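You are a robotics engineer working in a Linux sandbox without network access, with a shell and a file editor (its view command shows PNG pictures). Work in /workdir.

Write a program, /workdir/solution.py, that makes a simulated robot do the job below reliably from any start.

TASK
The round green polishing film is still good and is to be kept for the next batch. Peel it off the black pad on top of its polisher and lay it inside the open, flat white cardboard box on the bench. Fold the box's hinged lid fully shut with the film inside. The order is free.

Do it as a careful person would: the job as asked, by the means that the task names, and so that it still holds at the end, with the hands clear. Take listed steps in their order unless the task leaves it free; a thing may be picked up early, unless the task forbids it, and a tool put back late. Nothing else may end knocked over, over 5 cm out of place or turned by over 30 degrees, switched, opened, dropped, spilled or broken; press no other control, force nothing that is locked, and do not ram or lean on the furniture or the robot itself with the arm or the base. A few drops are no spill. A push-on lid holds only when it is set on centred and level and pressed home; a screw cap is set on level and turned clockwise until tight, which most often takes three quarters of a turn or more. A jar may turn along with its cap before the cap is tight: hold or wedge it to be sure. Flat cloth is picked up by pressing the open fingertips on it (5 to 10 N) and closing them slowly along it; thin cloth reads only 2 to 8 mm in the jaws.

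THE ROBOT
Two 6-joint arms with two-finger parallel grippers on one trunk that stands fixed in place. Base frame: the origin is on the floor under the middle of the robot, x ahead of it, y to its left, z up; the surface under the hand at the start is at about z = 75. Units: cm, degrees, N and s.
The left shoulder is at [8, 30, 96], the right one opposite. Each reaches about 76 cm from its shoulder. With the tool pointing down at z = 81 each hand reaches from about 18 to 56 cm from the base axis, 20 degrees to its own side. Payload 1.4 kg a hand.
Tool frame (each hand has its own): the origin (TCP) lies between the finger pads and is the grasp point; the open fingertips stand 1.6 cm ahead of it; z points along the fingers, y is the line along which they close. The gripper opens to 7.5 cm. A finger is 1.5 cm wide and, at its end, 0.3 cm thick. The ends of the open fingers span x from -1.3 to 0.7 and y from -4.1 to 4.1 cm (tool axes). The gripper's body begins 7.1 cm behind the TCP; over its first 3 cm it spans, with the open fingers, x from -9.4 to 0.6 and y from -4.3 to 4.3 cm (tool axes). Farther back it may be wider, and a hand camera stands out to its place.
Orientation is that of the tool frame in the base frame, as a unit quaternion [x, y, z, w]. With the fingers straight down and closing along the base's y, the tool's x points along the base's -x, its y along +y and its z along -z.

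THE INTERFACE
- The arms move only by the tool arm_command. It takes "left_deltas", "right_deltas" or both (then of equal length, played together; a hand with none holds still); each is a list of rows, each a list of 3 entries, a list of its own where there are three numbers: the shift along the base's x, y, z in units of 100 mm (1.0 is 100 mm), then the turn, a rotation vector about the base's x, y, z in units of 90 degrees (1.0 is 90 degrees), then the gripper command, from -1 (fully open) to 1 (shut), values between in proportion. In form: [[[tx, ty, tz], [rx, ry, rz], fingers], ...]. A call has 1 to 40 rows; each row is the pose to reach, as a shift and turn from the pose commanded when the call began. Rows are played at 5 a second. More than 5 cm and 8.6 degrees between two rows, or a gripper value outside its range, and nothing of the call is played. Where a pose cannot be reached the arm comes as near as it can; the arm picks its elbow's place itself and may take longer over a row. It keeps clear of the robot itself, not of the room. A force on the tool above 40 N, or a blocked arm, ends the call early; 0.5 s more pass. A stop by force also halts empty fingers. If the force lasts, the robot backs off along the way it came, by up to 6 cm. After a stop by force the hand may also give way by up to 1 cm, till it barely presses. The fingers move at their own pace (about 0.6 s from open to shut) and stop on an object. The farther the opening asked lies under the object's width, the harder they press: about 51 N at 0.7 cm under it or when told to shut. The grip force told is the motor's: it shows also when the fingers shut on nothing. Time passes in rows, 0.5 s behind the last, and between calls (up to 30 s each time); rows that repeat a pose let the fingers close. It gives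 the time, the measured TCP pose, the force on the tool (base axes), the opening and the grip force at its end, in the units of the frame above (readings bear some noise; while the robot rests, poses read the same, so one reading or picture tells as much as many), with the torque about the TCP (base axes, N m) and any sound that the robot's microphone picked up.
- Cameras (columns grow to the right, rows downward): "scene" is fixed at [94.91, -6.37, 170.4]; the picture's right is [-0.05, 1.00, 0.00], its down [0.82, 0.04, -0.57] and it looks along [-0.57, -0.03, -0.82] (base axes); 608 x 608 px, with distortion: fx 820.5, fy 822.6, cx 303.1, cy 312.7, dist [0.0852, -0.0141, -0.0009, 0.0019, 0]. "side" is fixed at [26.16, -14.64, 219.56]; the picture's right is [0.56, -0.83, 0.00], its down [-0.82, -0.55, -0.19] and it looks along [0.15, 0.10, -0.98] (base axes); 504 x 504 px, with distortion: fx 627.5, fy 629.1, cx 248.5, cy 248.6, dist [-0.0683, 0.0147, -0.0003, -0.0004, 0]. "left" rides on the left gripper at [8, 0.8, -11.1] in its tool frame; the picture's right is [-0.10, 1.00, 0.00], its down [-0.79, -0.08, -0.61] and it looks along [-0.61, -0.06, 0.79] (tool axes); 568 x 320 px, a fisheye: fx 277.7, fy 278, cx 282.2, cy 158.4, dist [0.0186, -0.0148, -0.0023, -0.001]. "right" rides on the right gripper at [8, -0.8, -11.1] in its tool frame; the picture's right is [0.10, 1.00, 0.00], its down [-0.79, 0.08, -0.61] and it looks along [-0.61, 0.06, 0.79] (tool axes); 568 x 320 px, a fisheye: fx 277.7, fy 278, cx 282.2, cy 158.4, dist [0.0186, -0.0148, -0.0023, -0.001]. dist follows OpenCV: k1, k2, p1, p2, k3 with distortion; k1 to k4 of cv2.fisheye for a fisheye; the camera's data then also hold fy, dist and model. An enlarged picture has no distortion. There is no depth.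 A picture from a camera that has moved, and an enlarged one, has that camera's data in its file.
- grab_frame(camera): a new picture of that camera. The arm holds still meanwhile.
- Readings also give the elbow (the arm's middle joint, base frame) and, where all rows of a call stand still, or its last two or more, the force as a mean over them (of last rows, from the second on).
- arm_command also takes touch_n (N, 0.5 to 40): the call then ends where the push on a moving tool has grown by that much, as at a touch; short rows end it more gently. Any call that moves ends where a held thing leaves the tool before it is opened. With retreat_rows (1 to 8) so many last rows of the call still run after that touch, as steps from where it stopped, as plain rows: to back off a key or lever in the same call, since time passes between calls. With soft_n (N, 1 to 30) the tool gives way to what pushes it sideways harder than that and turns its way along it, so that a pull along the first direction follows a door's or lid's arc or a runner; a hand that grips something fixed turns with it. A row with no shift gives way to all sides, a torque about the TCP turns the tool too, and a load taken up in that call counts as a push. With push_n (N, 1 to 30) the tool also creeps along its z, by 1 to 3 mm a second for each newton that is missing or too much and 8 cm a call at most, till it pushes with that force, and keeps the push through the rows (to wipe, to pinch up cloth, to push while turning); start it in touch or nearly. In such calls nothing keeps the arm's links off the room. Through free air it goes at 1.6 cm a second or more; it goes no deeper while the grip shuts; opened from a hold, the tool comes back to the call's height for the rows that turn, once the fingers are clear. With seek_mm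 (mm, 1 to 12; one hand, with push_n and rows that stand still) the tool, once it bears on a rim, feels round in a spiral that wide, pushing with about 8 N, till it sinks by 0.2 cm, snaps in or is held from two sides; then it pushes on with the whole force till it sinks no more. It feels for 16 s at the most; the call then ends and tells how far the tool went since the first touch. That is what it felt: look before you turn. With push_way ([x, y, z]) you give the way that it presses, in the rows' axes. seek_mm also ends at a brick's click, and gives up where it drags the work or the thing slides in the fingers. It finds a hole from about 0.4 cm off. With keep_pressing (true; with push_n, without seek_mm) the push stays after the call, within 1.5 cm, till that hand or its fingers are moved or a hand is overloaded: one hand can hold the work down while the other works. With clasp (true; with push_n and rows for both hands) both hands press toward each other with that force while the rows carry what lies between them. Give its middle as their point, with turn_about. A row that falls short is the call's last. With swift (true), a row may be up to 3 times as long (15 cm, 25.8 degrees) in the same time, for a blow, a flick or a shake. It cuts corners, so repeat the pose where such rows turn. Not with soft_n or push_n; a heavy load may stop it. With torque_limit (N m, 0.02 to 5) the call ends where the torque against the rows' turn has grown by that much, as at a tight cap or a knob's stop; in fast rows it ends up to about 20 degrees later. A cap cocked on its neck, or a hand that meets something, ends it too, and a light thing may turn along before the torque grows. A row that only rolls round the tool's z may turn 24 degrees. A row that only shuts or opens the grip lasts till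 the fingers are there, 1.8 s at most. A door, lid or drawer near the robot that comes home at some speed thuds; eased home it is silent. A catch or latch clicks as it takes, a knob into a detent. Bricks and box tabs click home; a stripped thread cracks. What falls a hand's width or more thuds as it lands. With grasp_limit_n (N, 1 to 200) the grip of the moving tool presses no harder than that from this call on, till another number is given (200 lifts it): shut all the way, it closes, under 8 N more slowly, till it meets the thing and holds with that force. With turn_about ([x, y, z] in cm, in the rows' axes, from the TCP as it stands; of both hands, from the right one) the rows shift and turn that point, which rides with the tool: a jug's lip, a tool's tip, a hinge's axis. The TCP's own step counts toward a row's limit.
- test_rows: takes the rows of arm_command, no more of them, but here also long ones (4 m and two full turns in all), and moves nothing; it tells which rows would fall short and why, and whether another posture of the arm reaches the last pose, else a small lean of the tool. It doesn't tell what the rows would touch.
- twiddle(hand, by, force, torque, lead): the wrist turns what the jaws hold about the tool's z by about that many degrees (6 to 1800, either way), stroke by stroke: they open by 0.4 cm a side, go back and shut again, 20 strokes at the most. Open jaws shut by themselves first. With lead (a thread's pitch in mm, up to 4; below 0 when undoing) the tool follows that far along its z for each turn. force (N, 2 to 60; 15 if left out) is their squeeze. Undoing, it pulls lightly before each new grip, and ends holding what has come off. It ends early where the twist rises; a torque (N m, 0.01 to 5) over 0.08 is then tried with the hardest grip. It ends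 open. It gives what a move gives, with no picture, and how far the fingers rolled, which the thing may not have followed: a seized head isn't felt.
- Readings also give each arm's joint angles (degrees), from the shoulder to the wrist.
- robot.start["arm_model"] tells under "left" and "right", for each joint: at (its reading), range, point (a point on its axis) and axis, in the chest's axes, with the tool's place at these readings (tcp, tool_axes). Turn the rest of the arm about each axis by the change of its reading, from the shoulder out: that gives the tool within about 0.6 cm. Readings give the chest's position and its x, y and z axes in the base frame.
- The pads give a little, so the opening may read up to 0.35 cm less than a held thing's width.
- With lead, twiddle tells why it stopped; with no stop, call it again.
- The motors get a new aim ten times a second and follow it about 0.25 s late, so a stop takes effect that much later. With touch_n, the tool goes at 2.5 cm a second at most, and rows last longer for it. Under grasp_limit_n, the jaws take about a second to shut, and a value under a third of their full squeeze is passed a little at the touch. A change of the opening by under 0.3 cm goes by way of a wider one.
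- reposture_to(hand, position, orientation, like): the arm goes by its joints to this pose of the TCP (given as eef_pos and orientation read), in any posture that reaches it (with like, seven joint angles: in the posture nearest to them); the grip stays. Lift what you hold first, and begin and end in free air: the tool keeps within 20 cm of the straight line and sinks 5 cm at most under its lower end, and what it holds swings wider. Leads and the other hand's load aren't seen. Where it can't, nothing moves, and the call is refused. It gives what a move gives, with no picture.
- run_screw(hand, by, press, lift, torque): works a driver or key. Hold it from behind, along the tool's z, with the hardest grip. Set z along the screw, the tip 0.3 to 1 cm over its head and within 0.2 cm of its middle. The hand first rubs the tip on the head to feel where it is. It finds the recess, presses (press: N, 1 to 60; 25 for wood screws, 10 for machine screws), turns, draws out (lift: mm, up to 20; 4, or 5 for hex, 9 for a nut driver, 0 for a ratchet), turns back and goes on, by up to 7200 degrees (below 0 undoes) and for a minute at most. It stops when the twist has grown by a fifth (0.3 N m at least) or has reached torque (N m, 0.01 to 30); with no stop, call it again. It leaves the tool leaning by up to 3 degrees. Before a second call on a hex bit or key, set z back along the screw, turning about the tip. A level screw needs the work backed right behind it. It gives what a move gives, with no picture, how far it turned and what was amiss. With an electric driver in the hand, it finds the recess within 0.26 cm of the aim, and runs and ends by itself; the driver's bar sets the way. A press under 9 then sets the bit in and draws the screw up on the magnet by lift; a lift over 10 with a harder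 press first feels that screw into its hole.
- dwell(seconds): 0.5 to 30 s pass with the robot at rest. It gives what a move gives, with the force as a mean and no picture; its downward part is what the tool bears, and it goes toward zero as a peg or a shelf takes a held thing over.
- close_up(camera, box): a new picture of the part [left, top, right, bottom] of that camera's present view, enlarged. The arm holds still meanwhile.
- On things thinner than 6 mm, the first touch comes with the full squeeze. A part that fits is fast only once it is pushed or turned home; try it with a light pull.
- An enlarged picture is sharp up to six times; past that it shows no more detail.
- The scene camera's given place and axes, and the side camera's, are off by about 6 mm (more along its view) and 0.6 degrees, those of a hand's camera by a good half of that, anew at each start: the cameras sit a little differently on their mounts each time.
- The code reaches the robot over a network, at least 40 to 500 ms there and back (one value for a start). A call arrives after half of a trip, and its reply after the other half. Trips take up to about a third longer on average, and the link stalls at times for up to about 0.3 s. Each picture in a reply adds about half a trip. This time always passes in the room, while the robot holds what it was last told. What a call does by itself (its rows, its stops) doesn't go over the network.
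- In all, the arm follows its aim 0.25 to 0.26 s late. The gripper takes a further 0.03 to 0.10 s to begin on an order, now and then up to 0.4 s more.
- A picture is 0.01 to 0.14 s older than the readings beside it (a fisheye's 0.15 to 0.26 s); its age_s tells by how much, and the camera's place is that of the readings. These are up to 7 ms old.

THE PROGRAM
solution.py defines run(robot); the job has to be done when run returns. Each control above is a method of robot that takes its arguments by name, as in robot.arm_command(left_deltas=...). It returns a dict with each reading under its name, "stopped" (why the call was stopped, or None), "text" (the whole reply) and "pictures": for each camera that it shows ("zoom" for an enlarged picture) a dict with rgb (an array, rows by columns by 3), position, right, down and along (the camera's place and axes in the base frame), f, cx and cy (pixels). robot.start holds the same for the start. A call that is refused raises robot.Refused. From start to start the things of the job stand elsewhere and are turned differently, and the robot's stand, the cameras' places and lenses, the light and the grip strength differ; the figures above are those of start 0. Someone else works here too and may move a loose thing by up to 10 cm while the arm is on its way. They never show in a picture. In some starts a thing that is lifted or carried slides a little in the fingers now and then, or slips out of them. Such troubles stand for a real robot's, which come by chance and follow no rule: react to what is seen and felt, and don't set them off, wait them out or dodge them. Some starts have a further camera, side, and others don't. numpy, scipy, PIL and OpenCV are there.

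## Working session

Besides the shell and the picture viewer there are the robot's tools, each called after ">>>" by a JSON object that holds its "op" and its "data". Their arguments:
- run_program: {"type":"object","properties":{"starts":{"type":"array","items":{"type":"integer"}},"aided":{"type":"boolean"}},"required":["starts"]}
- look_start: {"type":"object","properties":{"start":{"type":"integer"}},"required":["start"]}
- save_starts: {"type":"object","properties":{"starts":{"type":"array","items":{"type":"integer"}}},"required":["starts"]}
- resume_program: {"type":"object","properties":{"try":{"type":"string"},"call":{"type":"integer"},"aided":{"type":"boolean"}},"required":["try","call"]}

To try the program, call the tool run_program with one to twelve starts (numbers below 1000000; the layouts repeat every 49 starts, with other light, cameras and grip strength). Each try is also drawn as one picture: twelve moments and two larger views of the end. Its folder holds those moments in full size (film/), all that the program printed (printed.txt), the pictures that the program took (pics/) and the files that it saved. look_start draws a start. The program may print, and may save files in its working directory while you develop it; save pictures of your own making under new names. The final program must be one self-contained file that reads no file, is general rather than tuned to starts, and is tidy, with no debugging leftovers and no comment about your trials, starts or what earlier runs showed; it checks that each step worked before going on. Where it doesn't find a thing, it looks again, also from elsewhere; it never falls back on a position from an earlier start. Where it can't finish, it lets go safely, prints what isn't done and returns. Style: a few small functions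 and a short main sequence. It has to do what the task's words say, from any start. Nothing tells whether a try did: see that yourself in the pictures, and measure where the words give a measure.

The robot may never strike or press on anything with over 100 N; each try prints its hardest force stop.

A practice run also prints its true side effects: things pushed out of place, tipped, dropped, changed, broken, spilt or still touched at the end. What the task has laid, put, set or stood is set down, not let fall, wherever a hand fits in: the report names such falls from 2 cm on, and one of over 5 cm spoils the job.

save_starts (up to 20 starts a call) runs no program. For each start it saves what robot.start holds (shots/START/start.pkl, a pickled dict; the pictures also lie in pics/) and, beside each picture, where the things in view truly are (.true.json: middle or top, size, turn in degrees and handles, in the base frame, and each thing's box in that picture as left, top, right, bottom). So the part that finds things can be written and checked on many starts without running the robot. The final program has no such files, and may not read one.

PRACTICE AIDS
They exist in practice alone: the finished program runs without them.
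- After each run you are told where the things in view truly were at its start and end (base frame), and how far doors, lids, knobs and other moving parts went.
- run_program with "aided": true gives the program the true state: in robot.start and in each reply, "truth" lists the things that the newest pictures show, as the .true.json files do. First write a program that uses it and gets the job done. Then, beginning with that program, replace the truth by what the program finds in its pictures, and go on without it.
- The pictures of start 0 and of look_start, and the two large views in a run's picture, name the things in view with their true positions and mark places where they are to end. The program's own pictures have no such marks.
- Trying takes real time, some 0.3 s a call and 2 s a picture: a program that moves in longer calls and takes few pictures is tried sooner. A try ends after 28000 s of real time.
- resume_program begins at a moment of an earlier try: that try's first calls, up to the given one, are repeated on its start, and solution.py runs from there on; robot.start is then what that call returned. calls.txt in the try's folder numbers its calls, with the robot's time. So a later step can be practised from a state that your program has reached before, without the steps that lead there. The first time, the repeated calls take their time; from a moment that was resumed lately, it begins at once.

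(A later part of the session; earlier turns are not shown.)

>>> {"op": "run_program", "data": {"starts": [7007,7008,7009,7010,7011,7012,7013,7014,7015,7016,7017,7018]}}

```text
start 7007: the program ran to its end; ended at 247 s after 107 calls; force stops 0; side effects: none; picture: runs/086_start7007/film.png
truly, at the start (base frame, cm): polishing film middle [71.8, -6.9, 101.9]; lapping film box middle [44.7, -15.1, 75.7], turned -11.0 degrees; film box lid middle [46.7, -4.2, 82.3], turned to 125.0 degrees (shut 0.0, open 125.0); start key middle [55.4, 36.2, 87.0], slid to -0.0 (shut 0.0, open 0.1); waste water tub middle [51.0, -38.5, 80.0], turned -90.0 degrees; mains switch middle [53.4, 33.4, 78.5], turned to 12.0 degrees (shut -12.0, open 12.0); clear key middle [55.4, 38.4, 87.0], slid to -0.0 (shut 0.0, open 0.1); short-tailed cable coil middle [37.4, 42.3, 76.1], turned -90.0 degrees; jog key middle [55.4, 40.6, 87.0], slid to -0.0 (shut 0.0, open 0.1); down key middle [55.4, 42.9, 87.0], slid to -0.0 (shut 0.0, open 0.1); mains switch middle [53.9, -15.2, 78.5], turned to 12.0 degrees (shut -12.0, open 12.0); mode key middle [55.4, 47.4, 87.0], slid to -0.0 (shut 0.0, open 0.1); start key middle [55.9, -12.5, 87.0], slid to -0.0 (shut 0.0, open 0.1); bottle cap middle [56.3, 11.7, 90.2], turned -70.0 degrees; front right clamp lever middle [59.7, 32.4, 104.3], turned to 112.0 degrees (shut 0.0, open 115.0); masking tape roll middle [59.4, 22.3, 76.0], turned -60.0 degrees
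truly, at the end (base frame, cm): polishing film middle [45.2, -14.9, 75.5]; lapping film box middle [44.8, -15.2, 75.7], turned -10.0 degrees; film box lid middle [44.8, -15.3, 76.5], turned to -0.0 degrees (shut 0.0, open 125.0); front left clamp lever middle [61.4, 3.6, 104.3], turned to 0.0 degrees (shut 0.0, open 115.0); bottle cap middle [56.3, 11.7, 90.2], turned -70.0 degrees; mode key middle [56.1, -1.3, 87.0], slid to -0.0 (shut 0.0, open 0.1); front right clamp lever middle [61.9, -17.9, 104.3], turned to 0.0 degrees (shut 0.0, open 115.0); up key middle [56.0, -3.5, 87.0], slid to -0.0 (shut 0.0, open 0.1); down key middle [56.0, -5.8, 87.0], slid to -0.0 (shut 0.0, open 0.1); jog key middle [56.0, -8.0, 87.0], slid to -0.0 (shut 0.0, open 0.1); clear key middle [55.9, -10.3, 87.0], slid to -0.0 (shut 0.0, open 0.1); start key middle [55.9, -12.5, 87.0], slid to -0.0 (shut 0.0, open 0.1); rubber polishing pad middle [71.8, -6.9, 101.6], turned -90.0 degrees; platen middle [71.8, -6.9, 100.8], turned to -0.0 degrees (shut 0.0, open 360.0); water bottle middle [56.3, 11.7, 82.8], turned -70.0 degrees; front right clamp lever middle [59.7, 32.4, 104.3], turned to 112.0 degrees (shut 0.0, open 115.0)
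truly, parts that move: film box lid turns from 0 (shut) to 125 (open) degrees: 125 at the start, -0 to 125 on the way, -0 at the end; start key slides from 0 (shut) to 1 (open) mm: -0 at the start, -0 to -0 on the way, -0 at the end; mains switch turns from -12 (shut) to 12 (open) degrees: 12 at the start, 12 to 12 on the way, 12 at the end; clear key slides from 0 (shut) to 1 (open) mm: -0 at the start, -0 to -0 on the way, -0 at the end; jog key slides from 0 (shut) to 1 (open) mm: -0 at the start, -0 to -0 on the way, -0 at the end; down key slides from 0 (shut) to 1 (open) mm: -0 at the start, -0 to -0 on the way, -0 at the end; mains switch turns from -12 (shut) to 12 (open) degrees: 12 at the start, 12 to 12 on the way, 12 at the end; mode key slides from 0 (shut) to 1 (open) mm: -0 at the start, -0 to -0 on the way, -0 at the end
Done: the film lies in the box and the lid is shut.

start 7008: the program ran to its end; ended at 227 s after 113 calls; force stops 0; side effects: none; picture: runs/086_start7008/film.png
truly, at the start (base frame, cm): polishing film middle [66.8, 8.1, 101.9]; lapping film box middle [39.3, 0.6, 75.7], turned 174.0 degrees; film box lid middle [38.1, -10.4, 82.3], turned to 125.0 degrees (shut 0.0, open 125.0); bottle cap middle [51.3, 26.7, 90.2], turned -70.0 degrees; waste water tub middle [46.0, -23.5, 80.0], turned -90.0 degrees; water bottle middle [51.3, 26.7, 82.8], turned -70.0 degrees; mode key middle [51.1, 13.7, 87.0], slid to -0.0 (shut 0.0, open 0.1); masking tape roll middle [54.4, 37.3, 76.0], turned -60.0 degrees; up key middle [51.0, 11.5, 87.0], slid to -0.0 (shut 0.0, open 0.1); bottle cap middle [61.0, -35.5, 90.2], turned -70.0 degrees; mains switch middle [48.4, 48.4, 78.5], turned to 12.0 degrees (shut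 -12.0, open 12.0); water bottle middle [61.0, -35.5, 82.8], turned -70.0 degrees; start key middle [50.4, 51.2, 87.0], slid to -0.0 (shut 0.0, open 0.1); down key middle [51.0, 9.2, 87.0], slid to -0.0 (shut 0.0, open 0.1); clear key middle [50.4, 53.4, 87.0], slid to -0.0 (shut 0.0, open 0.1); front left clamp lever middle [56.4, 18.6, 104.3], turned to 0.0 degrees (shut 0.0, open 115.0)
truly, at the end (base frame, cm): polishing film middle [39.3, 0.5, 75.4]; lapping film box middle [39.3, 0.7, 75.7], turned 173.0 degrees; film box lid middle [39.3, 0.8, 76.5], turned to -0.0 degrees (shut 0.0, open 125.0); front right clamp lever middle [56.9, -2.9, 104.3], turned to 0.0 degrees (shut 0.0, open 115.0); start key middle [50.9, 2.5, 87.0], slid to -0.0 (shut 0.0, open 0.1); clear key middle [50.9, 4.7, 87.0], slid to -0.0 (shut 0.0, open 0.1); jog key middle [51.0, 7.0, 87.0], slid to -0.0 (shut 0.0, open 0.1); down key middle [51.0, 9.2, 87.0], slid to -0.0 (shut 0.0, open 0.1); up key middle [51.0, 11.5, 87.0], slid to -0.0 (shut 0.0, open 0.1); rubber polishing pad middle [66.8, 8.1, 101.6], turned -90.0 degrees; platen middle [66.8, 8.1, 100.8], turned to -0.0 degrees (shut 0.0, open 360.0); mains switch middle [48.9, -0.2, 78.5], turned to 12.0 degrees (shut -12.0, open 12.0); mode key middle [51.1, 13.7, 87.0], slid to -0.0 (shut 0.0, open 0.1); front left clamp lever middle [56.4, 18.6, 104.3], turned to 0.0 degrees (shut 0.0, open 115.0); second fibre polisher middle [63.6, 7.8, 91.2], turned -91.0 degrees; waste water tub middle [46.0, -23.5, 80.0], turned -90.0 degrees
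truly, parts that move: film box lid turns from 0 (shut) to 125 (open) degrees: 125 at the start, -0 to 125 on the way, -0 at the end; mode key slides from 0 (shut) to 1 (open) mm: -0 at the start, -0 to -0 on the way, -0 at the end; up key slides from 0 (shut) to 1 (open) mm: -0 at the start, -0 to -0 on the way, -0 at the end; mains switch turns from -12 (shut) to 12 (open) degrees: 12 at the start, 12 to 12 on the way, 12 at the end; start key slides from 0 (shut) to 1 (open) mm: -0 at the start, -0 to -0 on the way, -0 at the end; down key slides from 0 (shut) to 1 (open) mm: -0 at the start, -0 to -0 on the way, -0 at the end; clear key slides from 0 (shut) to 1 (open) mm: -0 at the start, -0 to -0 on the way, -0 at the end; front left clamp lever turns from 0 (shut) to 115 (open) degrees: 0 at the start, 0 to 0 on the way, 0 at the end
Done: the film lies in the box and the lid is shut.

start 7009: the program ran to its end; ended at 196 s after 95 calls; force stops 0; side effects: none; picture: runs/086_start7009/film.png
truly, at the start (base frame, cm): polishing film middle [71.8, -6.9, 101.9]; lapping film box middle [41.7, -11.3, 75.7], turned 95.0 degrees; film box lid middle [30.7, -12.3, 82.3], turned to 125.0 degrees (shut 0.0, open 125.0); waste water tub middle [51.0, -38.5, 80.0], turned -90.0 degrees; mains switch middle [53.4, 33.4, 78.5], turned to 12.0 degrees (shut -12.0, open 12.0); short-tailed cable coil middle [37.4, 42.3, 76.1], turned -90.0 degrees; clear key middle [55.4, 38.4, 87.0], slid to -0.0 (shut 0.0, open 0.1); jog key middle [55.4, 40.6, 87.0], slid to -0.0 (shut 0.0, open 0.1); down key middle [55.4, 42.9, 87.0], slid to -0.0 (shut 0.0, open 0.1); mains switch middle [53.9, -15.2, 78.5], turned to 12.0 degrees (shut -12.0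, open 12.0); mode key middle [55.4, 47.4, 87.0], slid to -0.0 (shut 0.0, open 0.1); start key middle [55.9, -12.5, 87.0], slid to -0.0 (shut 0.0, open 0.1); masking tape roll middle [59.4, 22.3, 76.0], turned -60.0 degrees; bottle cap middle [56.3, 11.7, 90.2], turned -70.0 degrees; front right clamp lever middle [59.7, 32.4, 104.3], turned to 112.0 degrees (shut 0.0, open 115.0); clear key middle [55.9, -10.3, 87.0], slid to -0.0 (shut 0.0, open 0.1)
truly, at the end (base frame, cm): polishing film middle [42.3, -11.5, 75.4]; lapping film box middle [42.0, -11.3, 75.7], turned 95.0 degrees; film box lid middle [42.1, -11.3, 76.5], turned to -0.0 degrees (shut 0.0, open 125.0); front right clamp lever middle [61.9, -17.9, 104.3], turned to 0.0 degrees (shut 0.0, open 115.0); start key middle [55.9, -12.5, 87.0], slid to -0.0 (shut 0.0, open 0.1); clear key middle [55.9, -10.3, 87.0], slid to -0.0 (shut 0.0, open 0.1); jog key middle [56.0, -8.0, 87.0], slid to -0.0 (shut 0.0, open 0.1); down key middle [56.0, -5.8, 87.0], slid to -0.0 (shut 0.0, open 0.1); up key middle [56.0, -3.5, 87.0], slid to -0.0 (shut 0.0, open 0.1); mode key middle [56.1, -1.3, 87.0], slid to -0.0 (shut 0.0, open 0.1); mains switch middle [53.9, -15.2, 78.5], turned to 12.0 degrees (shut -12.0, open 12.0); front left clamp lever middle [61.4, 3.6, 104.3], turned to 0.0 degrees (shut 0.0, open 115.0); platen crank middle [71.1, -7.2, 100.0], turned to 0.0 degrees (shut 0.0, open 360.0); rubber polishing pad middle [71.8, -6.9, 101.6], turned -90.0 degrees; platen middle [71.8, -6.9, 100.8], turned to -0.0 degrees (shut 0.0, open 360.0); second fibre polisher middle [68.6, -7.2, 91.2], turned -91.0 degrees
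truly, parts that move: film box lid turns from 0 (shut) to 125 (open) degrees: 125 at the start, -0 to 125 on the way, -0 at the end; mains switch turns from -12 (shut) to 12 (open) degrees: 12 at the start, 12 to 12 on the way, 12 at the end; clear key slides from 0 (shut) to 1 (open) mm: -0 at the start, -0 to -0 on the way, -0 at the end; jog key slides from 0 (shut) to 1 (open) mm: -0 at the start, -0 to -0 on the way, -0 at the end; down key slides from 0 (shut) to 1 (open) mm: -0 at the start, -0 to -0 on the way, -0 at the end; mains switch turns from -12 (shut) to 12 (open) degrees: 12 at the start, 12 to 12 on the way, 12 at the end; mode key slides from 0 (shut) to 1 (open) mm: -0 at the start, -0 to -0 on the way, -0 at the end; start key slides from 0 (shut) to 1 (open) mm: -0 at the start, -0 to -0 on the way, -0 at the end
Done: the film lies in the box and the lid is shut.

start 7010: the program ran to its end; ended at 264 s after 112 calls; force stops 0; side effects: none; picture: runs/086_start7010/film.png
truly, at the start (base frame, cm): polishing film middle [71.8, -6.9, 101.9]; lapping film box middle [43.1, 1.2, 75.7], turned 11.0 degrees; film box lid middle [41.1, 12.1, 82.3], turned to 125.0 degrees (shut 0.0, open 125.0); start key middle [55.4, 36.2, 87.0], slid to -0.0 (shut 0.0, open 0.1); waste water tub middle [51.0, -38.5, 80.0], turned -90.0 degrees; mains switch middle [53.4, 33.4, 78.5], turned to 12.0 degrees (shut -12.0, open 12.0); short-tailed cable coil middle [37.4, 42.3, 76.1], turned -90.0 degrees; clear key middle [55.4, 38.4, 87.0], slid to -0.0 (shut 0.0, open 0.1); jog key middle [55.4, 40.6, 87.0], slid to -0.0 (shut 0.0, open 0.1); up key middle [55.4, 45.1, 87.0], slid to -0.0 (shut 0.0, open 0.1); mains switch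 middle [53.9, -15.2, 78.5], turned to 12.0 degrees (shut -12.0, open 12.0); mode key middle [55.4, 47.4, 87.0], slid to -0.0 (shut 0.0, open 0.1); start key middle [55.9, -12.5, 87.0], slid to -0.0 (shut 0.0, open 0.1); masking tape roll middle [59.4, 22.3, 76.0], turned -60.0 degrees; bottle cap middle [56.3, 11.7, 90.2], turned -70.0 degrees; clear key middle [55.9, -10.3, 87.0], slid to -0.0 (shut 0.0, open 0.1)
truly, at the end (base frame, cm): polishing film middle [43.4, 1.3, 75.4]; lapping film box middle [43.1, 1.2, 75.7], turned 10.0 degrees; film box lid middle [43.1, 1.1, 76.5], turned to -0.0 degrees (shut 0.0, open 125.0); front left clamp lever middle [61.4, 3.6, 104.3], turned to 0.0 degrees (shut 0.0, open 115.0); bottle cap middle [56.3, 11.7, 90.2], turned -70.0 degrees; mode key middle [56.1, -1.3, 87.0], slid to -0.0 (shut 0.0, open 0.1); up key middle [56.0, -3.5, 87.0], slid to -0.0 (shut 0.0, open 0.1); down key middle [56.0, -5.8, 87.0], slid to -0.0 (shut 0.0, open 0.1); water bottle middle [56.3, 11.7, 82.8], turned -70.0 degrees; front right clamp lever middle [59.7, 32.4, 104.3], turned to 112.0 degrees (shut 0.0, open 115.0); jog key middle [56.0, -8.0, 87.0], slid to -0.0 (shut 0.0, open 0.1); clear key middle [55.9, -10.3, 87.0], slid to -0.0 (shut 0.0, open 0.1); start key middle [55.9, -12.5, 87.0], slid to -0.0 (shut 0.0, open 0.1); rubber polishing pad middle [71.8, -6.9, 101.6], turned -90.0 degrees; platen middle [71.8, -6.9, 100.8], turned to -0.0 degrees (shut 0.0, open 360.0); front right clamp lever middle [61.9, -17.9, 104.3], turned to 0.0 degrees (shut 0.0, open 115.0)
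truly, parts that move: film box lid turns from 0 (shut) to 125 (open) degrees: 125 at the start, -0 to 125 on the way, -0 at the end; start key slides from 0 (shut) to 1 (open) mm: -0 at the start, -0 to -0 on the way, -0 at the end; mains switch turns from -12 (shut) to 12 (open) degrees: 12 at the start, 12 to 12 on the way, 12 at the end; clear key slides from 0 (shut) to 1 (open) mm: -0 at the start, -0 to -0 on the way, -0 at the end; jog key slides from 0 (shut) to 1 (open) mm: -0 at the start, -0 to -0 on the way, -0 at the end; up key slides from 0 (shut) to 1 (open) mm: -0 at the start, -0 to -0 on the way, -0 at the end; mains switch turns from -12 (shut) to 12 (open) degrees: 12 at the start, 12 to 12 on the way, 12 at the end; mode key slides from 0 (shut) to 1 (open) mm: -0 at the start, -0 to -0 on the way, -0 at the end
Done: the film lies in the box and the lid is shut.

start 7011: the program ran to its end; ended at 223 s after 105 calls; force stops 0; side effects: none; picture: runs/086_start7011/film.png
truly, at the start (base frame, cm): polishing film middle [71.8, -6.9, 101.9]; lapping film box middle [41.7, -2.8, 75.7], turned 14.0 degrees; film box lid middle [39.0, 7.9, 82.3], turned to 125.0 degrees (shut 0.0, open 125.0); waste water tub middle [51.0, -38.5, 80.0], turned -90.0 degrees; mains switch middle [53.4, 33.4, 78.5], turned to 12.0 degrees (shut -12.0, open 12.0); short-tailed cable coil middle [37.4, 42.3, 76.1], turned -90.0 degrees; clear key middle [55.4, 38.4, 87.0], slid to -0.0 (shut 0.0, open 0.1); jog key middle [55.4, 40.6, 87.0], slid to -0.0 (shut 0.0, open 0.1); down key middle [55.4, 42.9, 87.0], slid to -0.0 (shut 0.0, open 0.1); up key middle [55.4, 45.1, 87.0], slid to -0.0 (shut 0.0, open 0.1); mains switch middle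 [53.9, -15.2, 78.5], turned to 12.0 degrees (shut -12.0, open 12.0); mode key middle [55.4, 47.4, 87.0], slid to -0.0 (shut 0.0, open 0.1); start key middle [55.9, -12.5, 87.0], slid to -0.0 (shut 0.0, open 0.1); masking tape roll middle [59.4, 22.3, 76.0], turned -60.0 degrees; bottle cap middle [56.3, 11.7, 90.2], turned -70.0 degrees; front right clamp lever middle [59.7, 32.4, 104.3], turned to 112.0 degrees (shut 0.0, open 115.0)
truly, at the end (base frame, cm): polishing film middle [42.1, -2.7, 75.4]; lapping film box middle [41.9, -3.0, 75.7], turned 14.0 degrees; film box lid middle [41.9, -3.1, 76.5], turned to -0.0 degrees (shut 0.0, open 125.0); front left clamp lever middle [61.4, 3.6, 104.3], turned to 0.0 degrees (shut 0.0, open 115.0); bottle cap middle [56.3, 11.7, 90.2], turned -70.0 degrees; mode key middle [56.1, -1.3, 87.0], slid to -0.0 (shut 0.0, open 0.1); up key middle [56.0, -3.5, 87.0], slid to -0.0 (shut 0.0, open 0.1); down key middle [56.0, -5.8, 87.0], slid to -0.0 (shut 0.0, open 0.1); jog key middle [56.0, -8.0, 87.0], slid to -0.0 (shut 0.0, open 0.1); clear key middle [55.9, -10.3, 87.0], slid to -0.0 (shut 0.0, open 0.1); water bottle middle [56.3, 11.7, 82.8], turned -70.0 degrees; start key middle [55.9, -12.5, 87.0], slid to -0.0 (shut 0.0, open 0.1); front right clamp lever middle [61.9, -17.9, 104.3], turned to 0.0 degrees (shut 0.0, open 115.0); front right clamp lever middle [59.7, 32.4, 104.3], turned to 112.0 degrees (shut 0.0, open 115.0); rubber polishing pad middle [71.7, -7.0, 101.6], turned -90.0 degrees; platen middle [71.8, -6.9, 100.8], turned to -0.0 degrees (shut 0.0, open 360.0)
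truly, parts that move: film box lid turns from 0 (shut) to 125 (open) degrees: 125 at the start, -0 to 125 on the way, -0 at the end; mains switch turns from -12 (shut) to 12 (open) degrees: 12 at the start, 12 to 12 on the way, 12 at the end; clear key slides from 0 (shut) to 1 (open) mm: -0 at the start, -0 to -0 on the way, -0 at the end; jog key slides from 0 (shut) to 1 (open) mm: -0 at the start, -0 to -0 on the way, -0 at the end; down key slides from 0 (shut) to 1 (open) mm: -0 at the start, -0 to -0 on the way, -0 at the end; up key slides from 0 (shut) to 1 (open) mm: -0 at the start, -0 to -0 on the way, -0 at the end; mains switch turns from -12 (shut) to 12 (open) degrees: 12 at the start, 12 to 12 on the way, 12 at the end; mode key slides from 0 (shut) to 1 (open) mm: -0 at the start, -0 to -0 on the way, -0 at the end
Done: the film lies in the box and the lid is shut.

start 7012: the program ran to its end; ended at 308 s after 123 calls; force stops 0; side effects: none; picture: runs/086_start7012/film.png
truly, at the start (base frame, cm): polishing film middle [71.8, 3.1, 101.9]; lapping film box middle [42.7, -2.3, 75.7], turned 178.0 degrees; film box lid middle [42.3, -13.4, 82.3], turned to 125.0 degrees (shut 0.0, open 125.0); waste water tub middle [51.0, -28.5, 80.0], turned -90.0 degrees; bottle cap middle [56.3, 21.7, 90.2], turned -70.0 degrees; water bottle middle [56.3, 21.7, 82.8], turned -70.0 degrees; mains switch middle [53.4, 43.4, 78.5], turned to 12.0 degrees (shut -12.0, open 12.0); start key middle [55.4, 46.2, 87.0], slid to -0.0 (shut 0.0, open 0.1); masking tape roll middle [59.4, 32.3, 76.0], turned -60.0 degrees; clear key middle [55.4, 48.4, 87.0], slid to -0.0 (shut 0.0, open 0.1); short-tailed cable coil middle [37.4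, 52.3, 76.1], turned -90.0 degrees; jog key middle [55.4, 50.6, 87.0], slid to -0.0 (shut 0.0, open 0.1); mode key middle [56.1, 8.7, 87.0], slid to -0.0 (shut 0.0, open 0.1); down key middle [55.4, 52.9, 87.0], slid to -0.0 (shut 0.0, open 0.1); bottle cap middle [66.0, -40.5, 90.2], turned -70.0 degrees; front right clamp lever middle [59.7, 42.4, 104.3], turned to 112.0 degrees (shut 0.0, open 115.0)
truly, at the end (base frame, cm): polishing film middle [42.9, -2.5, 75.4]; lapping film box middle [42.7, -2.2, 75.7], turned 177.0 degrees; film box lid middle [42.7, -2.1, 76.5], turned to -0.0 degrees (shut 0.0, open 125.0); front right clamp lever middle [61.9, -7.9, 104.3], turned to 0.0 degrees (shut 0.0, open 115.0); start key middle [55.9, -2.5, 87.0], slid to -0.0 (shut 0.0, open 0.1); clear key middle [55.9, -0.3, 87.0], slid to -0.0 (shut 0.0, open 0.1); jog key middle [56.0, 2.0, 87.0], slid to -0.0 (shut 0.0, open 0.1); down key middle [56.0, 4.2, 87.0], slid to -0.0 (shut 0.0, open 0.1); up key middle [56.0, 6.5, 87.0], slid to -0.0 (shut 0.0, open 0.1); mode key middle [56.1, 8.7, 87.0], slid to -0.0 (shut 0.0, open 0.1); mains switch middle [53.9, -5.2, 78.5], turned to 12.0 degrees (shut -12.0, open 12.0); front left clamp lever middle [61.4, 13.6, 104.3], turned to 0.0 degrees (shut 0.0, open 115.0); rubber polishing pad middle [71.8, 3.1, 101.6], turned -90.0 degrees; platen middle [71.8, 3.1, 100.8], turned to -0.0 degrees (shut 0.0, open 360.0); second fibre polisher middle [68.6, 2.8, 91.2], turned -91.0 degrees; waste water tub middle [51.0, -28.5, 80.0], turned -90.0 degrees
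truly, parts that move: film box lid turns from 0 (shut) to 125 (open) degrees: 125 at the start, -0 to 125 on the way, -0 at the end; mains switch turns from -12 (shut) to 12 (open) degrees: 12 at the start, 12 to 12 on the way, 12 at the end; start key slides from 0 (shut) to 1 (open) mm: -0 at the start, -0 to -0 on the way, -0 at the end; clear key slides from 0 (shut) to 1 (open) mm: -0 at the start, -0 to -0 on the way, -0 at the end; jog key slides from 0 (shut) to 1 (open) mm: -0 at the start, -0 to -0 on the way, -0 at the end; mode key slides from 0 (shut) to 1 (open) mm: -0 at the start, -0 to -0 on the way, -0 at the end; down key slides from 0 (shut) to 1 (open) mm: -0 at the start, -0 to -0 on the way, -0 at the end; front right clamp lever turns from 0 (shut) to 115 (open) degrees: 112 at the start, 0 to 112 on the way, 0 at the end
Done: the film lies in the box and the lid is shut.

start 7013: the program ran to its end; ended at 232 s after 106 calls; force stops 0; side effects: none; picture: runs/086_start7013/film.png
truly, at the start (base frame, cm): polishing film middle [71.8, -6.9, 101.9]; lapping film box middle [42.9, -17.8, 75.7], turned 88.0 degrees; film box lid middle [31.8, -17.4, 82.3], turned to 125.0 degrees (shut 0.0, open 125.0); waste water tub middle [51.0, -38.5, 80.0], turned -90.0 degrees; mains switch middle [53.4, 33.4, 78.5], turned to 12.0 degrees (shut -12.0, open 12.0); short-tailed cable coil middle [37.4, 42.3, 76.1], turned -90.0 degrees; mains switch middle [53.9, -15.2, 78.5], turned to 12.0 degrees (shut -12.0, open 12.0); mode key middle [55.4, 47.4, 87.0], slid to -0.0 (shut 0.0, open 0.1); start key middle [55.9, -12.5, 87.0], slid to -0.0 (shut 0.0, open 0.1); masking tape roll middle [59.4, 22.3, 76.0], turned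 -60.0 degrees; bottle cap middle [56.3, 11.7, 90.2], turned -70.0 degrees; front right clamp lever middle [59.7, 32.4, 104.3], turned to 112.0 degrees (shut 0.0, open 115.0); clear key middle [55.9, -10.3, 87.0], slid to -0.0 (shut 0.0, open 0.1); water bottle middle [56.3, 11.7, 82.8], turned -70.0 degrees; cable tail middle [52.1, 50.4, 77.2]; jog key middle [56.0, -8.0, 87.0], slid to -0.0 (shut 0.0, open 0.1)
truly, at the end (base frame, cm): polishing film middle [43.8, -18.1, 75.4]; lapping film box middle [43.6, -17.7, 75.7], turned 87.0 degrees; film box lid middle [43.7, -17.7, 76.5], turned to -0.0 degrees (shut 0.0, open 125.0); front right clamp lever middle [61.9, -17.9, 104.3], turned to 0.0 degrees (shut 0.0, open 115.0); start key middle [55.9, -12.5, 87.0], slid to -0.0 (shut 0.0, open 0.1); clear key middle [55.9, -10.3, 87.0], slid to -0.0 (shut 0.0, open 0.1); jog key middle [56.0, -8.0, 87.0], slid to -0.0 (shut 0.0, open 0.1); waste water tub middle [51.0, -38.5, 80.0], turned -90.0 degrees; down key middle [56.0, -5.8, 87.0], slid to -0.0 (shut 0.0, open 0.1); mains switch middle [53.9, -15.2, 78.5], turned to 12.0 degrees (shut -12.0, open 12.0); up key middle [56.0, -3.5, 87.0], slid to -0.0 (shut 0.0, open 0.1); platen crank middle [71.1, -7.2, 100.0], turned to 0.0 degrees (shut 0.0, open 360.0); mode key middle [56.1, -1.3, 87.0], slid to -0.0 (shut 0.0, open 0.1); rubber polishing pad middle [71.8, -6.9, 101.6], turned -90.0 degrees; platen middle [71.8, -6.9, 100.8], turned to -0.0 degrees (shut 0.0, open 360.0); short-tailed cable coil middle [37.4, 42.3, 76.1], turned -90.0 degrees
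truly, parts that move: film box lid turns from 0 (shut) to 125 (open) degrees: 125 at the start, -0 to 125 on the way, -0 at the end; mains switch turns from -12 (shut) to 12 (open) degrees: 12 at the start, 12 to 12 on the way, 12 at the end; mains switch turns from -12 (shut) to 12 (open) degrees: 12 at the start, 12 to 12 on the way, 12 at the end; mode key slides from 0 (shut) to 1 (open) mm: -0 at the start, -0 to -0 on the way, -0 at the end; start key slides from 0 (shut) to 1 (open) mm: -0 at the start, -0 to -0 on the way, -0 at the end; front right clamp lever turns from 0 (shut) to 115 (open) degrees: 112 at the start, 0 to 112 on the way, 0 at the end; clear key slides from 0 (shut) to 1 (open) mm: -0 at the start, -0 to -0 on the way, -0 at the end; jog key slides from 0 (shut) to 1 (open) mm: -0 at the start, -0 to -0 on the way, -0 at the end
Done: the film lies in the box and the lid is shut.

start 7014: the program ran to its end; ended at 221 s after 103 calls; force stops 0; side effects: none; picture: runs/086_start7014/film.png
truly, at the start (base frame, cm): polishing film middle [61.8, 3.1, 101.9]; lapping film box middle [31.4, 4.7, 75.7], turned -179.0 degrees; film box lid middle [31.7, -6.4, 82.3], turned to 125.0 degrees (shut 0.0, open 125.0); waste water tub middle [41.0, -28.5, 80.0], turned -90.0 degrees; bottle cap middle [46.3, 21.7, 90.2], turned -70.0 degrees; water bottle middle [46.3, 21.7, 82.8], turned -70.0 degrees; masking tape roll middle [49.4, 32.3, 76.0], turned -60.0 degrees; mains switch middle [43.4, 43.4, 78.5], turned to 12.0 degrees (shut -12.0, open 12.0); start key middle [45.4, 46.2, 87.0], slid to -0.0 (shut 0.0, open 0.1); bottle cap middle [56.0, -40.5, 90.2], turned -70.0 degrees; clear key middle [45.4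, 48.4, 87.0], slid to -0.0 (shut 0.0, open 0.1); water bottle middle [56.0, -40.5, 82.8], turned -70.0 degrees; jog key middle [45.4, 50.6, 87.0], slid to -0.0 (shut 0.0, open 0.1); mode key middle [46.1, 8.7, 87.0], slid to -0.0 (shut 0.0, open 0.1); front right clamp lever middle [49.7, 42.4, 104.3], turned to 112.0 degrees (shut 0.0, open 115.0); down key middle [45.4, 52.9, 87.0], slid to -0.0 (shut 0.0, open 0.1)
truly, at the end (base frame, cm): polishing film middle [31.8, 5.2, 75.4]; lapping film box middle [31.5, 5.0, 75.7], turned -179.0 degrees; film box lid middle [31.5, 5.1, 76.5], turned to -0.0 degrees (shut 0.0, open 125.0); front right clamp lever middle [51.9, -7.9, 104.3], turned to 0.0 degrees (shut 0.0, open 115.0); clear key middle [45.9, -0.3, 87.0], slid to -0.0 (shut 0.0, open 0.1); jog key middle [46.0, 2.0, 87.0], slid to -0.0 (shut 0.0, open 0.1); start key middle [45.9, -2.5, 87.0], slid to -0.0 (shut 0.0, open 0.1); down key middle [46.0, 4.2, 87.0], slid to -0.0 (shut 0.0, open 0.1); front left clamp lever middle [51.4, 13.6, 104.3], turned to 0.0 degrees (shut 0.0, open 115.0); up key middle [46.0, 6.5, 87.0], slid to -0.0 (shut 0.0, open 0.1); mode key middle [46.1, 8.7, 87.0], slid to -0.0 (shut 0.0, open 0.1); rubber polishing pad middle [61.8, 3.1, 101.6], turned -90.0 degrees; platen middle [61.8, 3.1, 100.8], turned to -0.0 degrees (shut 0.0, open 360.0); bottle cap middle [46.3, 21.7, 90.2], turned -70.0 degrees; mains switch middle [43.9, -5.2, 78.5], turned to 12.0 degrees (shut -12.0, open 12.0); second fibre polisher middle [58.6, 2.8, 91.2], turned -91.0 degrees
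truly, parts that move: film box lid turns from 0 (shut) to 125 (open) degrees: 125 at the start, -0 to 125 on the way, -0 at the end; mains switch turns from -12 (shut) to 12 (open) degrees: 12 at the start, 12 to 12 on the way, 12 at the end; start key slides from 0 (shut) to 1 (open) mm: -0 at the start, -0 to -0 on the way, -0 at the end; clear key slides from 0 (shut) to 1 (open) mm: -0 at the start, -0 to -0 on the way, -0 at the end; jog key slides from 0 (shut) to 1 (open) mm: -0 at the start, -0 to -0 on the way, -0 at the end; mode key slides from 0 (shut) to 1 (open) mm: -0 at the start, -0 to -0 on the way, -0 at the end; front right clamp lever turns from 0 (shut) to 115 (open) degrees: 112 at the start, 0 to 112 on the way, 0 at the end; down key slides from 0 (shut) to 1 (open) mm: -0 at the start, -0 to -0 on the way, -0 at the end
Done: the film lies in the box and the lid is shut.

start 7015: the program ran to its end; ended at 197 s after 96 calls; force stops 0; side effects: none; picture: runs/086_start7015/film.png
truly, at the start (base frame, cm): polishing film middle [71.8, -6.9, 101.9]; lapping film box middle [42.5, -14.5, 75.7], turned 90.0 degrees; film box lid middle [31.4, -14.6, 82.3], turned to 125.0 degrees (shut 0.0, open 125.0); mains switch middle [53.4, 33.4, 78.5], turned to 12.0 degrees (shut -12.0, open 12.0); waste water tub middle [51.0, -38.5, 80.0], turned -90.0 degrees; short-tailed cable coil middle [37.4, 42.3, 76.1], turned -90.0 degrees; mains switch middle [53.9, -15.2, 78.5], turned to 12.0 degrees (shut -12.0, open 12.0); start key middle [55.9, -12.5, 87.0], slid to -0.0 (shut 0.0, open 0.1); masking tape roll middle [59.4, 22.3, 76.0], turned -60.0 degrees; bottle cap middle [56.3, 11.7, 90.2], turned -70.0 degrees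; front right clamp lever middle [59.7, 32.4, 104.3], turned to 112.0 degrees (shut 0.0, open 115.0); clear key middle [55.9, -10.3, 87.0], slid to -0.0 (shut 0.0, open 0.1); water bottle middle [56.3, 11.7, 82.8], turned -70.0 degrees; cable tail middle [52.1, 50.4, 77.2]; jog key middle [56.0, -8.0, 87.0], slid to -0.0 (shut 0.0, open 0.1); cable tail middle [47.1, 55.0, 77.2]
truly, at the end (base frame, cm): polishing film middle [43.0, -14.7, 75.4]; lapping film box middle [42.7, -14.5, 75.7], turned 90.0 degrees; film box lid middle [42.8, -14.5, 76.5], turned to -0.0 degrees (shut 0.0, open 125.0); front right clamp lever middle [61.9, -17.9, 104.3], turned to 0.0 degrees (shut 0.0, open 115.0); start key middle [55.9, -12.5, 87.0], slid to -0.0 (shut 0.0, open 0.1); clear key middle [55.9, -10.3, 87.0], slid to -0.0 (shut 0.0, open 0.1); jog key middle [56.0, -8.0, 87.0], slid to -0.0 (shut 0.0, open 0.1); down key middle [56.0, -5.8, 87.0], slid to -0.0 (shut 0.0, open 0.1); up key middle [56.0, -3.5, 87.0], slid to -0.0 (shut 0.0, open 0.1); mains switch middle [53.9, -15.2, 78.5], turned to 12.0 degrees (shut -12.0, open 12.0); mode key middle [56.1, -1.3, 87.0], slid to -0.0 (shut 0.0, open 0.1); platen crank middle [71.1, -7.2, 100.0], turned to 0.0 degrees (shut 0.0, open 360.0); rubber polishing pad middle [71.8, -6.9, 101.6], turned -90.0 degrees; platen middle [71.8, -6.9, 100.8], turned to -0.0 degrees (shut 0.0, open 360.0); waste water tub middle [51.0, -38.5, 80.0], turned -90.0 degrees; front left clamp lever middle [61.4, 3.6, 104.3], turned to 0.0 degrees (shut 0.0, open 115.0)
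truly, parts that move: film box lid turns from 0 (shut) to 125 (open) degrees: 125 at the start, -0 to 125 on the way, -0 at the end; mains switch turns from -12 (shut) to 12 (open) degrees: 12 at the start, 12 to 12 on the way, 12 at the end; mains switch turns from -12 (shut) to 12 (open) degrees: 12 at the start, 12 to 12 on the way, 12 at the end; start key slides from 0 (shut) to 1 (open) mm: -0 at the start, -0 to -0 on the way, -0 at the end; front right clamp lever turns from 0 (shut) to 115 (open) degrees: 112 at the start, 0 to 112 on the way, 0 at the end; clear key slides from 0 (shut) to 1 (open) mm: -0 at the start, -0 to -0 on the way, -0 at the end; jog key slides from 0 (shut) to 1 (open) mm: -0 at the start, -0 to -0 on the way, -0 at the end; down key slides from 0 (shut) to 1 (open) mm: -0 at the start, -0 to -0 on the way, -0 at the end
Done: the film lies in the box and the lid is shut.

start 7016: the program ran to its end; ended at 214 s after 95 calls; force stops 0; side effects: none; picture: runs/086_start7016/film.png
truly, at the start (base frame, cm): polishing film middle [66.8, -11.9, 101.9]; lapping film box middle [37.6, -18.9, 75.7], turned 88.0 degrees; film box lid middle [26.5, -18.5, 82.3], turned to 125.0 degrees (shut 0.0, open 125.0); short-tailed cable coil middle [32.4, 37.3, 76.1], turned -90.0 degrees; mains switch middle [48.9, -20.2, 78.5], turned to 12.0 degrees (shut -12.0, open 12.0); start key middle [50.9, -17.5, 87.0], slid to -0.0 (shut 0.0, open 0.1); waste water tub middle [46.0, -43.5, 80.0], turned -90.0 degrees; clear key middle [50.9, -15.3, 87.0], slid to -0.0 (shut 0.0, open 0.1); jog key middle [51.0, -13.0, 87.0], slid to -0.0 (shut 0.0, open 0.1); mains switch middle [48.4, 28.4, 78.5], turned to 12.0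 degrees (shut -12.0, open 12.0); down key middle [50.4, 37.9, 87.0], slid to -0.0 (shut 0.0, open 0.1); up key middle [50.4, 40.1, 87.0], slid to -0.0 (shut 0.0, open 0.1); down key middle [51.0, -10.8, 87.0], slid to -0.0 (shut 0.0, open 0.1); mode key middle [50.4, 42.4, 87.0], slid to -0.0 (shut 0.0, open 0.1); up key middle [51.0, -8.5, 87.0], slid to -0.0 (shut 0.0, open 0.1); front right clamp lever middle [56.9, -22.9, 104.3], turned to 0.0 degrees (shut 0.0, open 115.0)
truly, at the end (base frame, cm): polishing film middle [38.5, -18.9, 75.4]; lapping film box middle [38.2, -18.9, 75.7], turned 87.0 degrees; film box lid middle [38.3, -18.9, 76.5], turned to -0.0 degrees (shut 0.0, open 125.0); front right clamp lever middle [56.9, -22.9, 104.3], turned to 0.0 degrees (shut 0.0, open 115.0); start key middle [50.9, -17.5, 87.0], slid to -0.0 (shut 0.0, open 0.1); clear key middle [50.9, -15.3, 87.0], slid to -0.0 (shut 0.0, open 0.1); jog key middle [51.0, -13.0, 87.0], slid to -0.0 (shut 0.0, open 0.1); down key middle [51.0, -10.8, 87.0], slid to -0.0 (shut 0.0, open 0.1); up key middle [51.0, -8.5, 87.0], slid to -0.0 (shut 0.0, open 0.1); mains switch middle [48.9, -20.2, 78.5], turned to 12.0 degrees (shut -12.0, open 12.0); mode key middle [51.1, -6.3, 87.0], slid to -0.0 (shut 0.0, open 0.1); platen crank middle [66.1, -12.2, 100.0], turned to 0.0 degrees (shut 0.0, open 360.0); rubber polishing pad middle [66.8, -11.9, 101.6], turned -90.0 degrees; platen middle [66.8, -11.9, 100.8], turned to -0.0 degrees (shut 0.0, open 360.0); waste water tub middle [46.0, -43.5, 80.0], turned -90.0 degrees; front left clamp lever middle [56.4, -1.4, 104.3], turned to 0.0 degrees (shut 0.0, open 115.0)
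truly, parts that move: film box lid turns from 0 (shut) to 125 (open) degrees: 125 at the start, -0 to 125 on the way, -0 at the end; mains switch turns from -12 (shut) to 12 (open) degrees: 12 at the start, 12 to 12 on the way, 12 at the end; start key slides from 0 (shut) to 1 (open) mm: -0 at the start, -0 to -0 on the way, -0 at the end; clear key slides from 0 (shut) to 1 (open) mm: -0 at the start, -0 to -0 on the way, -0 at the end; jog key slides from 0 (shut) to 1 (open) mm: -0 at the start, -0 to -0 on the way, -0 at the end; mains switch turns from -12 (shut) to 12 (open) degrees: 12 at the start, 12 to 12 on the way, 12 at the end; down key slides from 0 (shut) to 1 (open) mm: -0 at the start, -0 to -0 on the way, -0 at the end; up key slides from 0 (shut) to 1 (open) mm: -0 at the start, -0 to -0 on the way, -0 at the end
Done: the film lies in the box and the lid is shut.

start 7017: the program ran to its end; ended at 257 s after 103 calls; force stops 0; side effects: none; picture: runs/086_start7017/film.png
truly, at the start (base frame, cm): polishing film middle [62.8, 31.7, 101.9]; lapping film box middle [43.6, 10.4, 75.7], turned -163.0 degrees; film box lid middle [46.8, -0.2, 82.3], turned to 125.0 degrees (shut 0.0, open 125.0); mode key middle [47.6, 24.6, 87.0], slid to -0.0 (shut 0.0, open 0.1); up key middle [49.2, 23.0, 87.0], slid to -0.0 (shut 0.0, open 0.1); bottle cap middle [38.6, 33.9, 90.2], turned -25.0 degrees; down key middle [50.8, 21.4, 87.0], slid to -0.0 (shut 0.0, open 0.1); jog key middle [52.3, 19.8, 87.0], slid to -0.0 (shut 0.0, open 0.1); water bottle middle [38.6, 33.9, 82.8], turned -25.0 degrees; clear key middle [53.9, 18.2, 87.0], slid to -0.0 (shut 0.0, open 0.1); start key middle [55.5, 16.6, 87.0], slid to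 -0.0 (shut 0.0, open 0.1); front left clamp lever middle [48.0, 31.8, 104.3], turned to 0.0 degrees (shut 0.0, open 115.0); mains switch middle [56.0, 13.2, 78.5], turned to 12.0 degrees (shut -12.0, open 12.0); second fibre polisher middle [60.7, 29.3, 91.2], turned -46.0 degrees; masking tape roll middle [33.2, 43.6, 76.0], turned -15.0 degrees; clear plastic bag middle [53.3, 44.8, 82.4]
truly, at the end (base frame, cm): polishing film middle [44.0, 10.4, 75.4]; lapping film box middle [43.7, 10.4, 75.7], turned -164.0 degrees; film box lid middle [43.6, 10.5, 76.5], turned to -0.0 degrees (shut 0.0, open 125.0); bottle cap middle [38.6, 33.9, 90.2], turned -25.0 degrees; front left clamp lever middle [48.0, 31.8, 104.3], turned to 0.0 degrees (shut 0.0, open 115.0); water bottle middle [38.6, 33.9, 82.8], turned -25.0 degrees; start key middle [20.7, 50.6, 87.0], slid to -0.0 (shut 0.0, open 0.1); clear key middle [19.1, 52.2, 87.0], slid to -0.0 (shut 0.0, open 0.1); mode key middle [47.6, 24.6, 87.0], slid to -0.0 (shut 0.0, open 0.1); jog key middle [17.5, 53.8, 87.0], slid to -0.0 (shut 0.0, open 0.1); front right clamp lever middle [63.5, 17.0, 104.3], turned to 0.0 degrees (shut 0.0, open 115.0); up key middle [49.2, 23.0, 87.0], slid to -0.0 (shut 0.0, open 0.1); mains switch middle [21.2, 47.2, 78.5], turned to 12.0 degrees (shut -12.0, open 12.0); down key middle [15.9, 55.3, 87.0], slid to -0.0 (shut 0.0, open 0.1); masking tape roll middle [33.2, 43.6, 76.0], turned -15.0 degrees; down key middle [50.8, 21.4, 87.0], slid to -0.0 (shut 0.0, open 0.1)
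truly, parts that move: film box lid turns from 0 (shut) to 125 (open) degrees: 125 at the start, -0 to 125 on the way, -0 at the end; mode key slides from 0 (shut) to 1 (open) mm: -0 at the start, -0 to -0 on the way, -0 at the end; up key slides from 0 (shut) to 1 (open) mm: -0 at the start, -0 to -0 on the way, -0 at the end; down key slides from 0 (shut) to 1 (open) mm: -0 at the start, -0 to -0 on the way, -0 at the end; jog key slides from 0 (shut) to 1 (open) mm: -0 at the start, -0 to -0 on the way, -0 at the end; clear key slides from 0 (shut) to 1 (open) mm: -0 at the start, -0 to -0 on the way, -0 at the end; start key slides from 0 (shut) to 1 (open) mm: -0 at the start, -0 to -0 on the way, -0 at the end; front left clamp lever turns from 0 (shut) to 115 (open) degrees: 0 at the start, 0 to 0 on the way, 0 at the end
Done: the film lies in the box and the lid is shut.

start 7018: the program ran to its end; ended at 239 s after 103 calls; force stops 0; side effects: none; picture: runs/086_start7018/film.png
truly, at the start (base frame, cm): polishing film middle [71.8, -6.9, 101.9]; lapping film box middle [41.2, -1.4, 75.7], turned -7.0 degrees; film box lid middle [42.5, 9.6, 82.3], turned to 125.0 degrees (shut 0.0, open 125.0); start key middle [55.4, 36.2, 87.0], slid to -0.0 (shut 0.0, open 0.1); waste water tub middle [51.0, -38.5, 80.0], turned -90.0 degrees; mains switch middle [53.4, 33.4, 78.5], turned to 12.0 degrees (shut -12.0, open 12.0); short-tailed cable coil middle [37.4, 42.3, 76.1], turned -90.0 degrees; jog key middle [55.4, 40.6, 87.0], slid to -0.0 (shut 0.0, open 0.1); down key middle [55.4, 42.9, 87.0], slid to -0.0 (shut 0.0, open 0.1); up key middle [55.4, 45.1, 87.0], slid to -0.0 (shut 0.0, open 0.1); mains switch middle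 [53.9, -15.2, 78.5], turned to 12.0 degrees (shut -12.0, open 12.0); mode key middle [55.4, 47.4, 87.0], slid to -0.0 (shut 0.0, open 0.1); start key middle [55.9, -12.5, 87.0], slid to -0.0 (shut 0.0, open 0.1); masking tape roll middle [59.4, 22.3, 76.0], turned -60.0 degrees; bottle cap middle [56.3, 11.7, 90.2], turned -70.0 degrees; clear key middle [55.9, -10.3, 87.0], slid to -0.0 (shut 0.0, open 0.1)
truly, at the end (base frame, cm): polishing film middle [41.6, -1.4, 75.4]; lapping film box middle [41.3, -1.7, 75.7], turned -6.0 degrees; film box lid middle [41.3, -1.8, 76.5], turned to -0.0 degrees (shut 0.0, open 125.0); front left clamp lever middle [61.4, 3.6, 104.3], turned to 0.0 degrees (shut 0.0, open 115.0); bottle cap middle [56.3, 11.7, 90.2], turned -70.0 degrees; mode key middle [56.1, -1.3, 87.0], slid to -0.0 (shut 0.0, open 0.1); up key middle [56.0, -3.5, 87.0], slid to -0.0 (shut 0.0, open 0.1); down key middle [56.0, -5.8, 87.0], slid to -0.0 (shut 0.0, open 0.1); jog key middle [56.0, -8.0, 87.0], slid to -0.0 (shut 0.0, open 0.1); water bottle middle [56.3, 11.7, 82.8], turned -70.0 degrees; clear key middle [55.9, -10.3, 87.0], slid to -0.0 (shut 0.0, open 0.1); front right clamp lever middle [59.7, 32.4, 104.3], turned to 112.0 degrees (shut 0.0, open 115.0); start key middle [55.9, -12.5, 87.0], slid to -0.0 (shut 0.0, open 0.1); front right clamp lever middle [61.9, -17.9, 104.3], turned to 0.0 degrees (shut 0.0, open 115.0); rubber polishing pad middle [71.8, -6.9, 101.6], turned -90.0 degrees; platen middle [71.8, -6.9, 100.8], turned to -0.0 degrees (shut 0.0, open 360.0)
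truly, parts that move: film box lid turns from 0 (shut) to 125 (open) degrees: 125 at the start, -0 to 125 on the way, -0 at the end; start key slides from 0 (shut) to 1 (open) mm: -0 at the start, -0 to -0 on the way, -0 at the end; mains switch turns from -12 (shut) to 12 (open) degrees: 12 at the start, 12 to 12 on the way, 12 at the end; jog key slides from 0 (shut) to 1 (open) mm: -0 at the start, -0 to -0 on the way, -0 at the end; down key slides from 0 (shut) to 1 (open) mm: -0 at the start, -0 to -0 on the way, -0 at the end; up key slides from 0 (shut) to 1 (open) mm: -0 at the start, -0 to -0 on the way, -0 at the end; mains switch turns from -12 (shut) to 12 (open) degrees: 12 at the start, 12 to 12 on the way, 12 at the end; mode key slides from 0 (shut) to 1 (open) mm: -0 at the start, -0 to -0 on the way, -0 at the end
Done: the film lies in the box and the lid is shut.
```

```bash
cd /workdir; ls runs/086_start7007 runs/086_start7007/film
```

```text
runs/086_start7007:
calls.txt
film
film.png
pics
printed.txt
solution.py

runs/086_start7007/film:
00_0s.png
01_26s.png
02_40s.png
03_57s.png
04_79s.png
05_92s.png
06_113s.png
07_129s.png
08_156s.png
09_191s.png
10_219s.png
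11_247s.png
```

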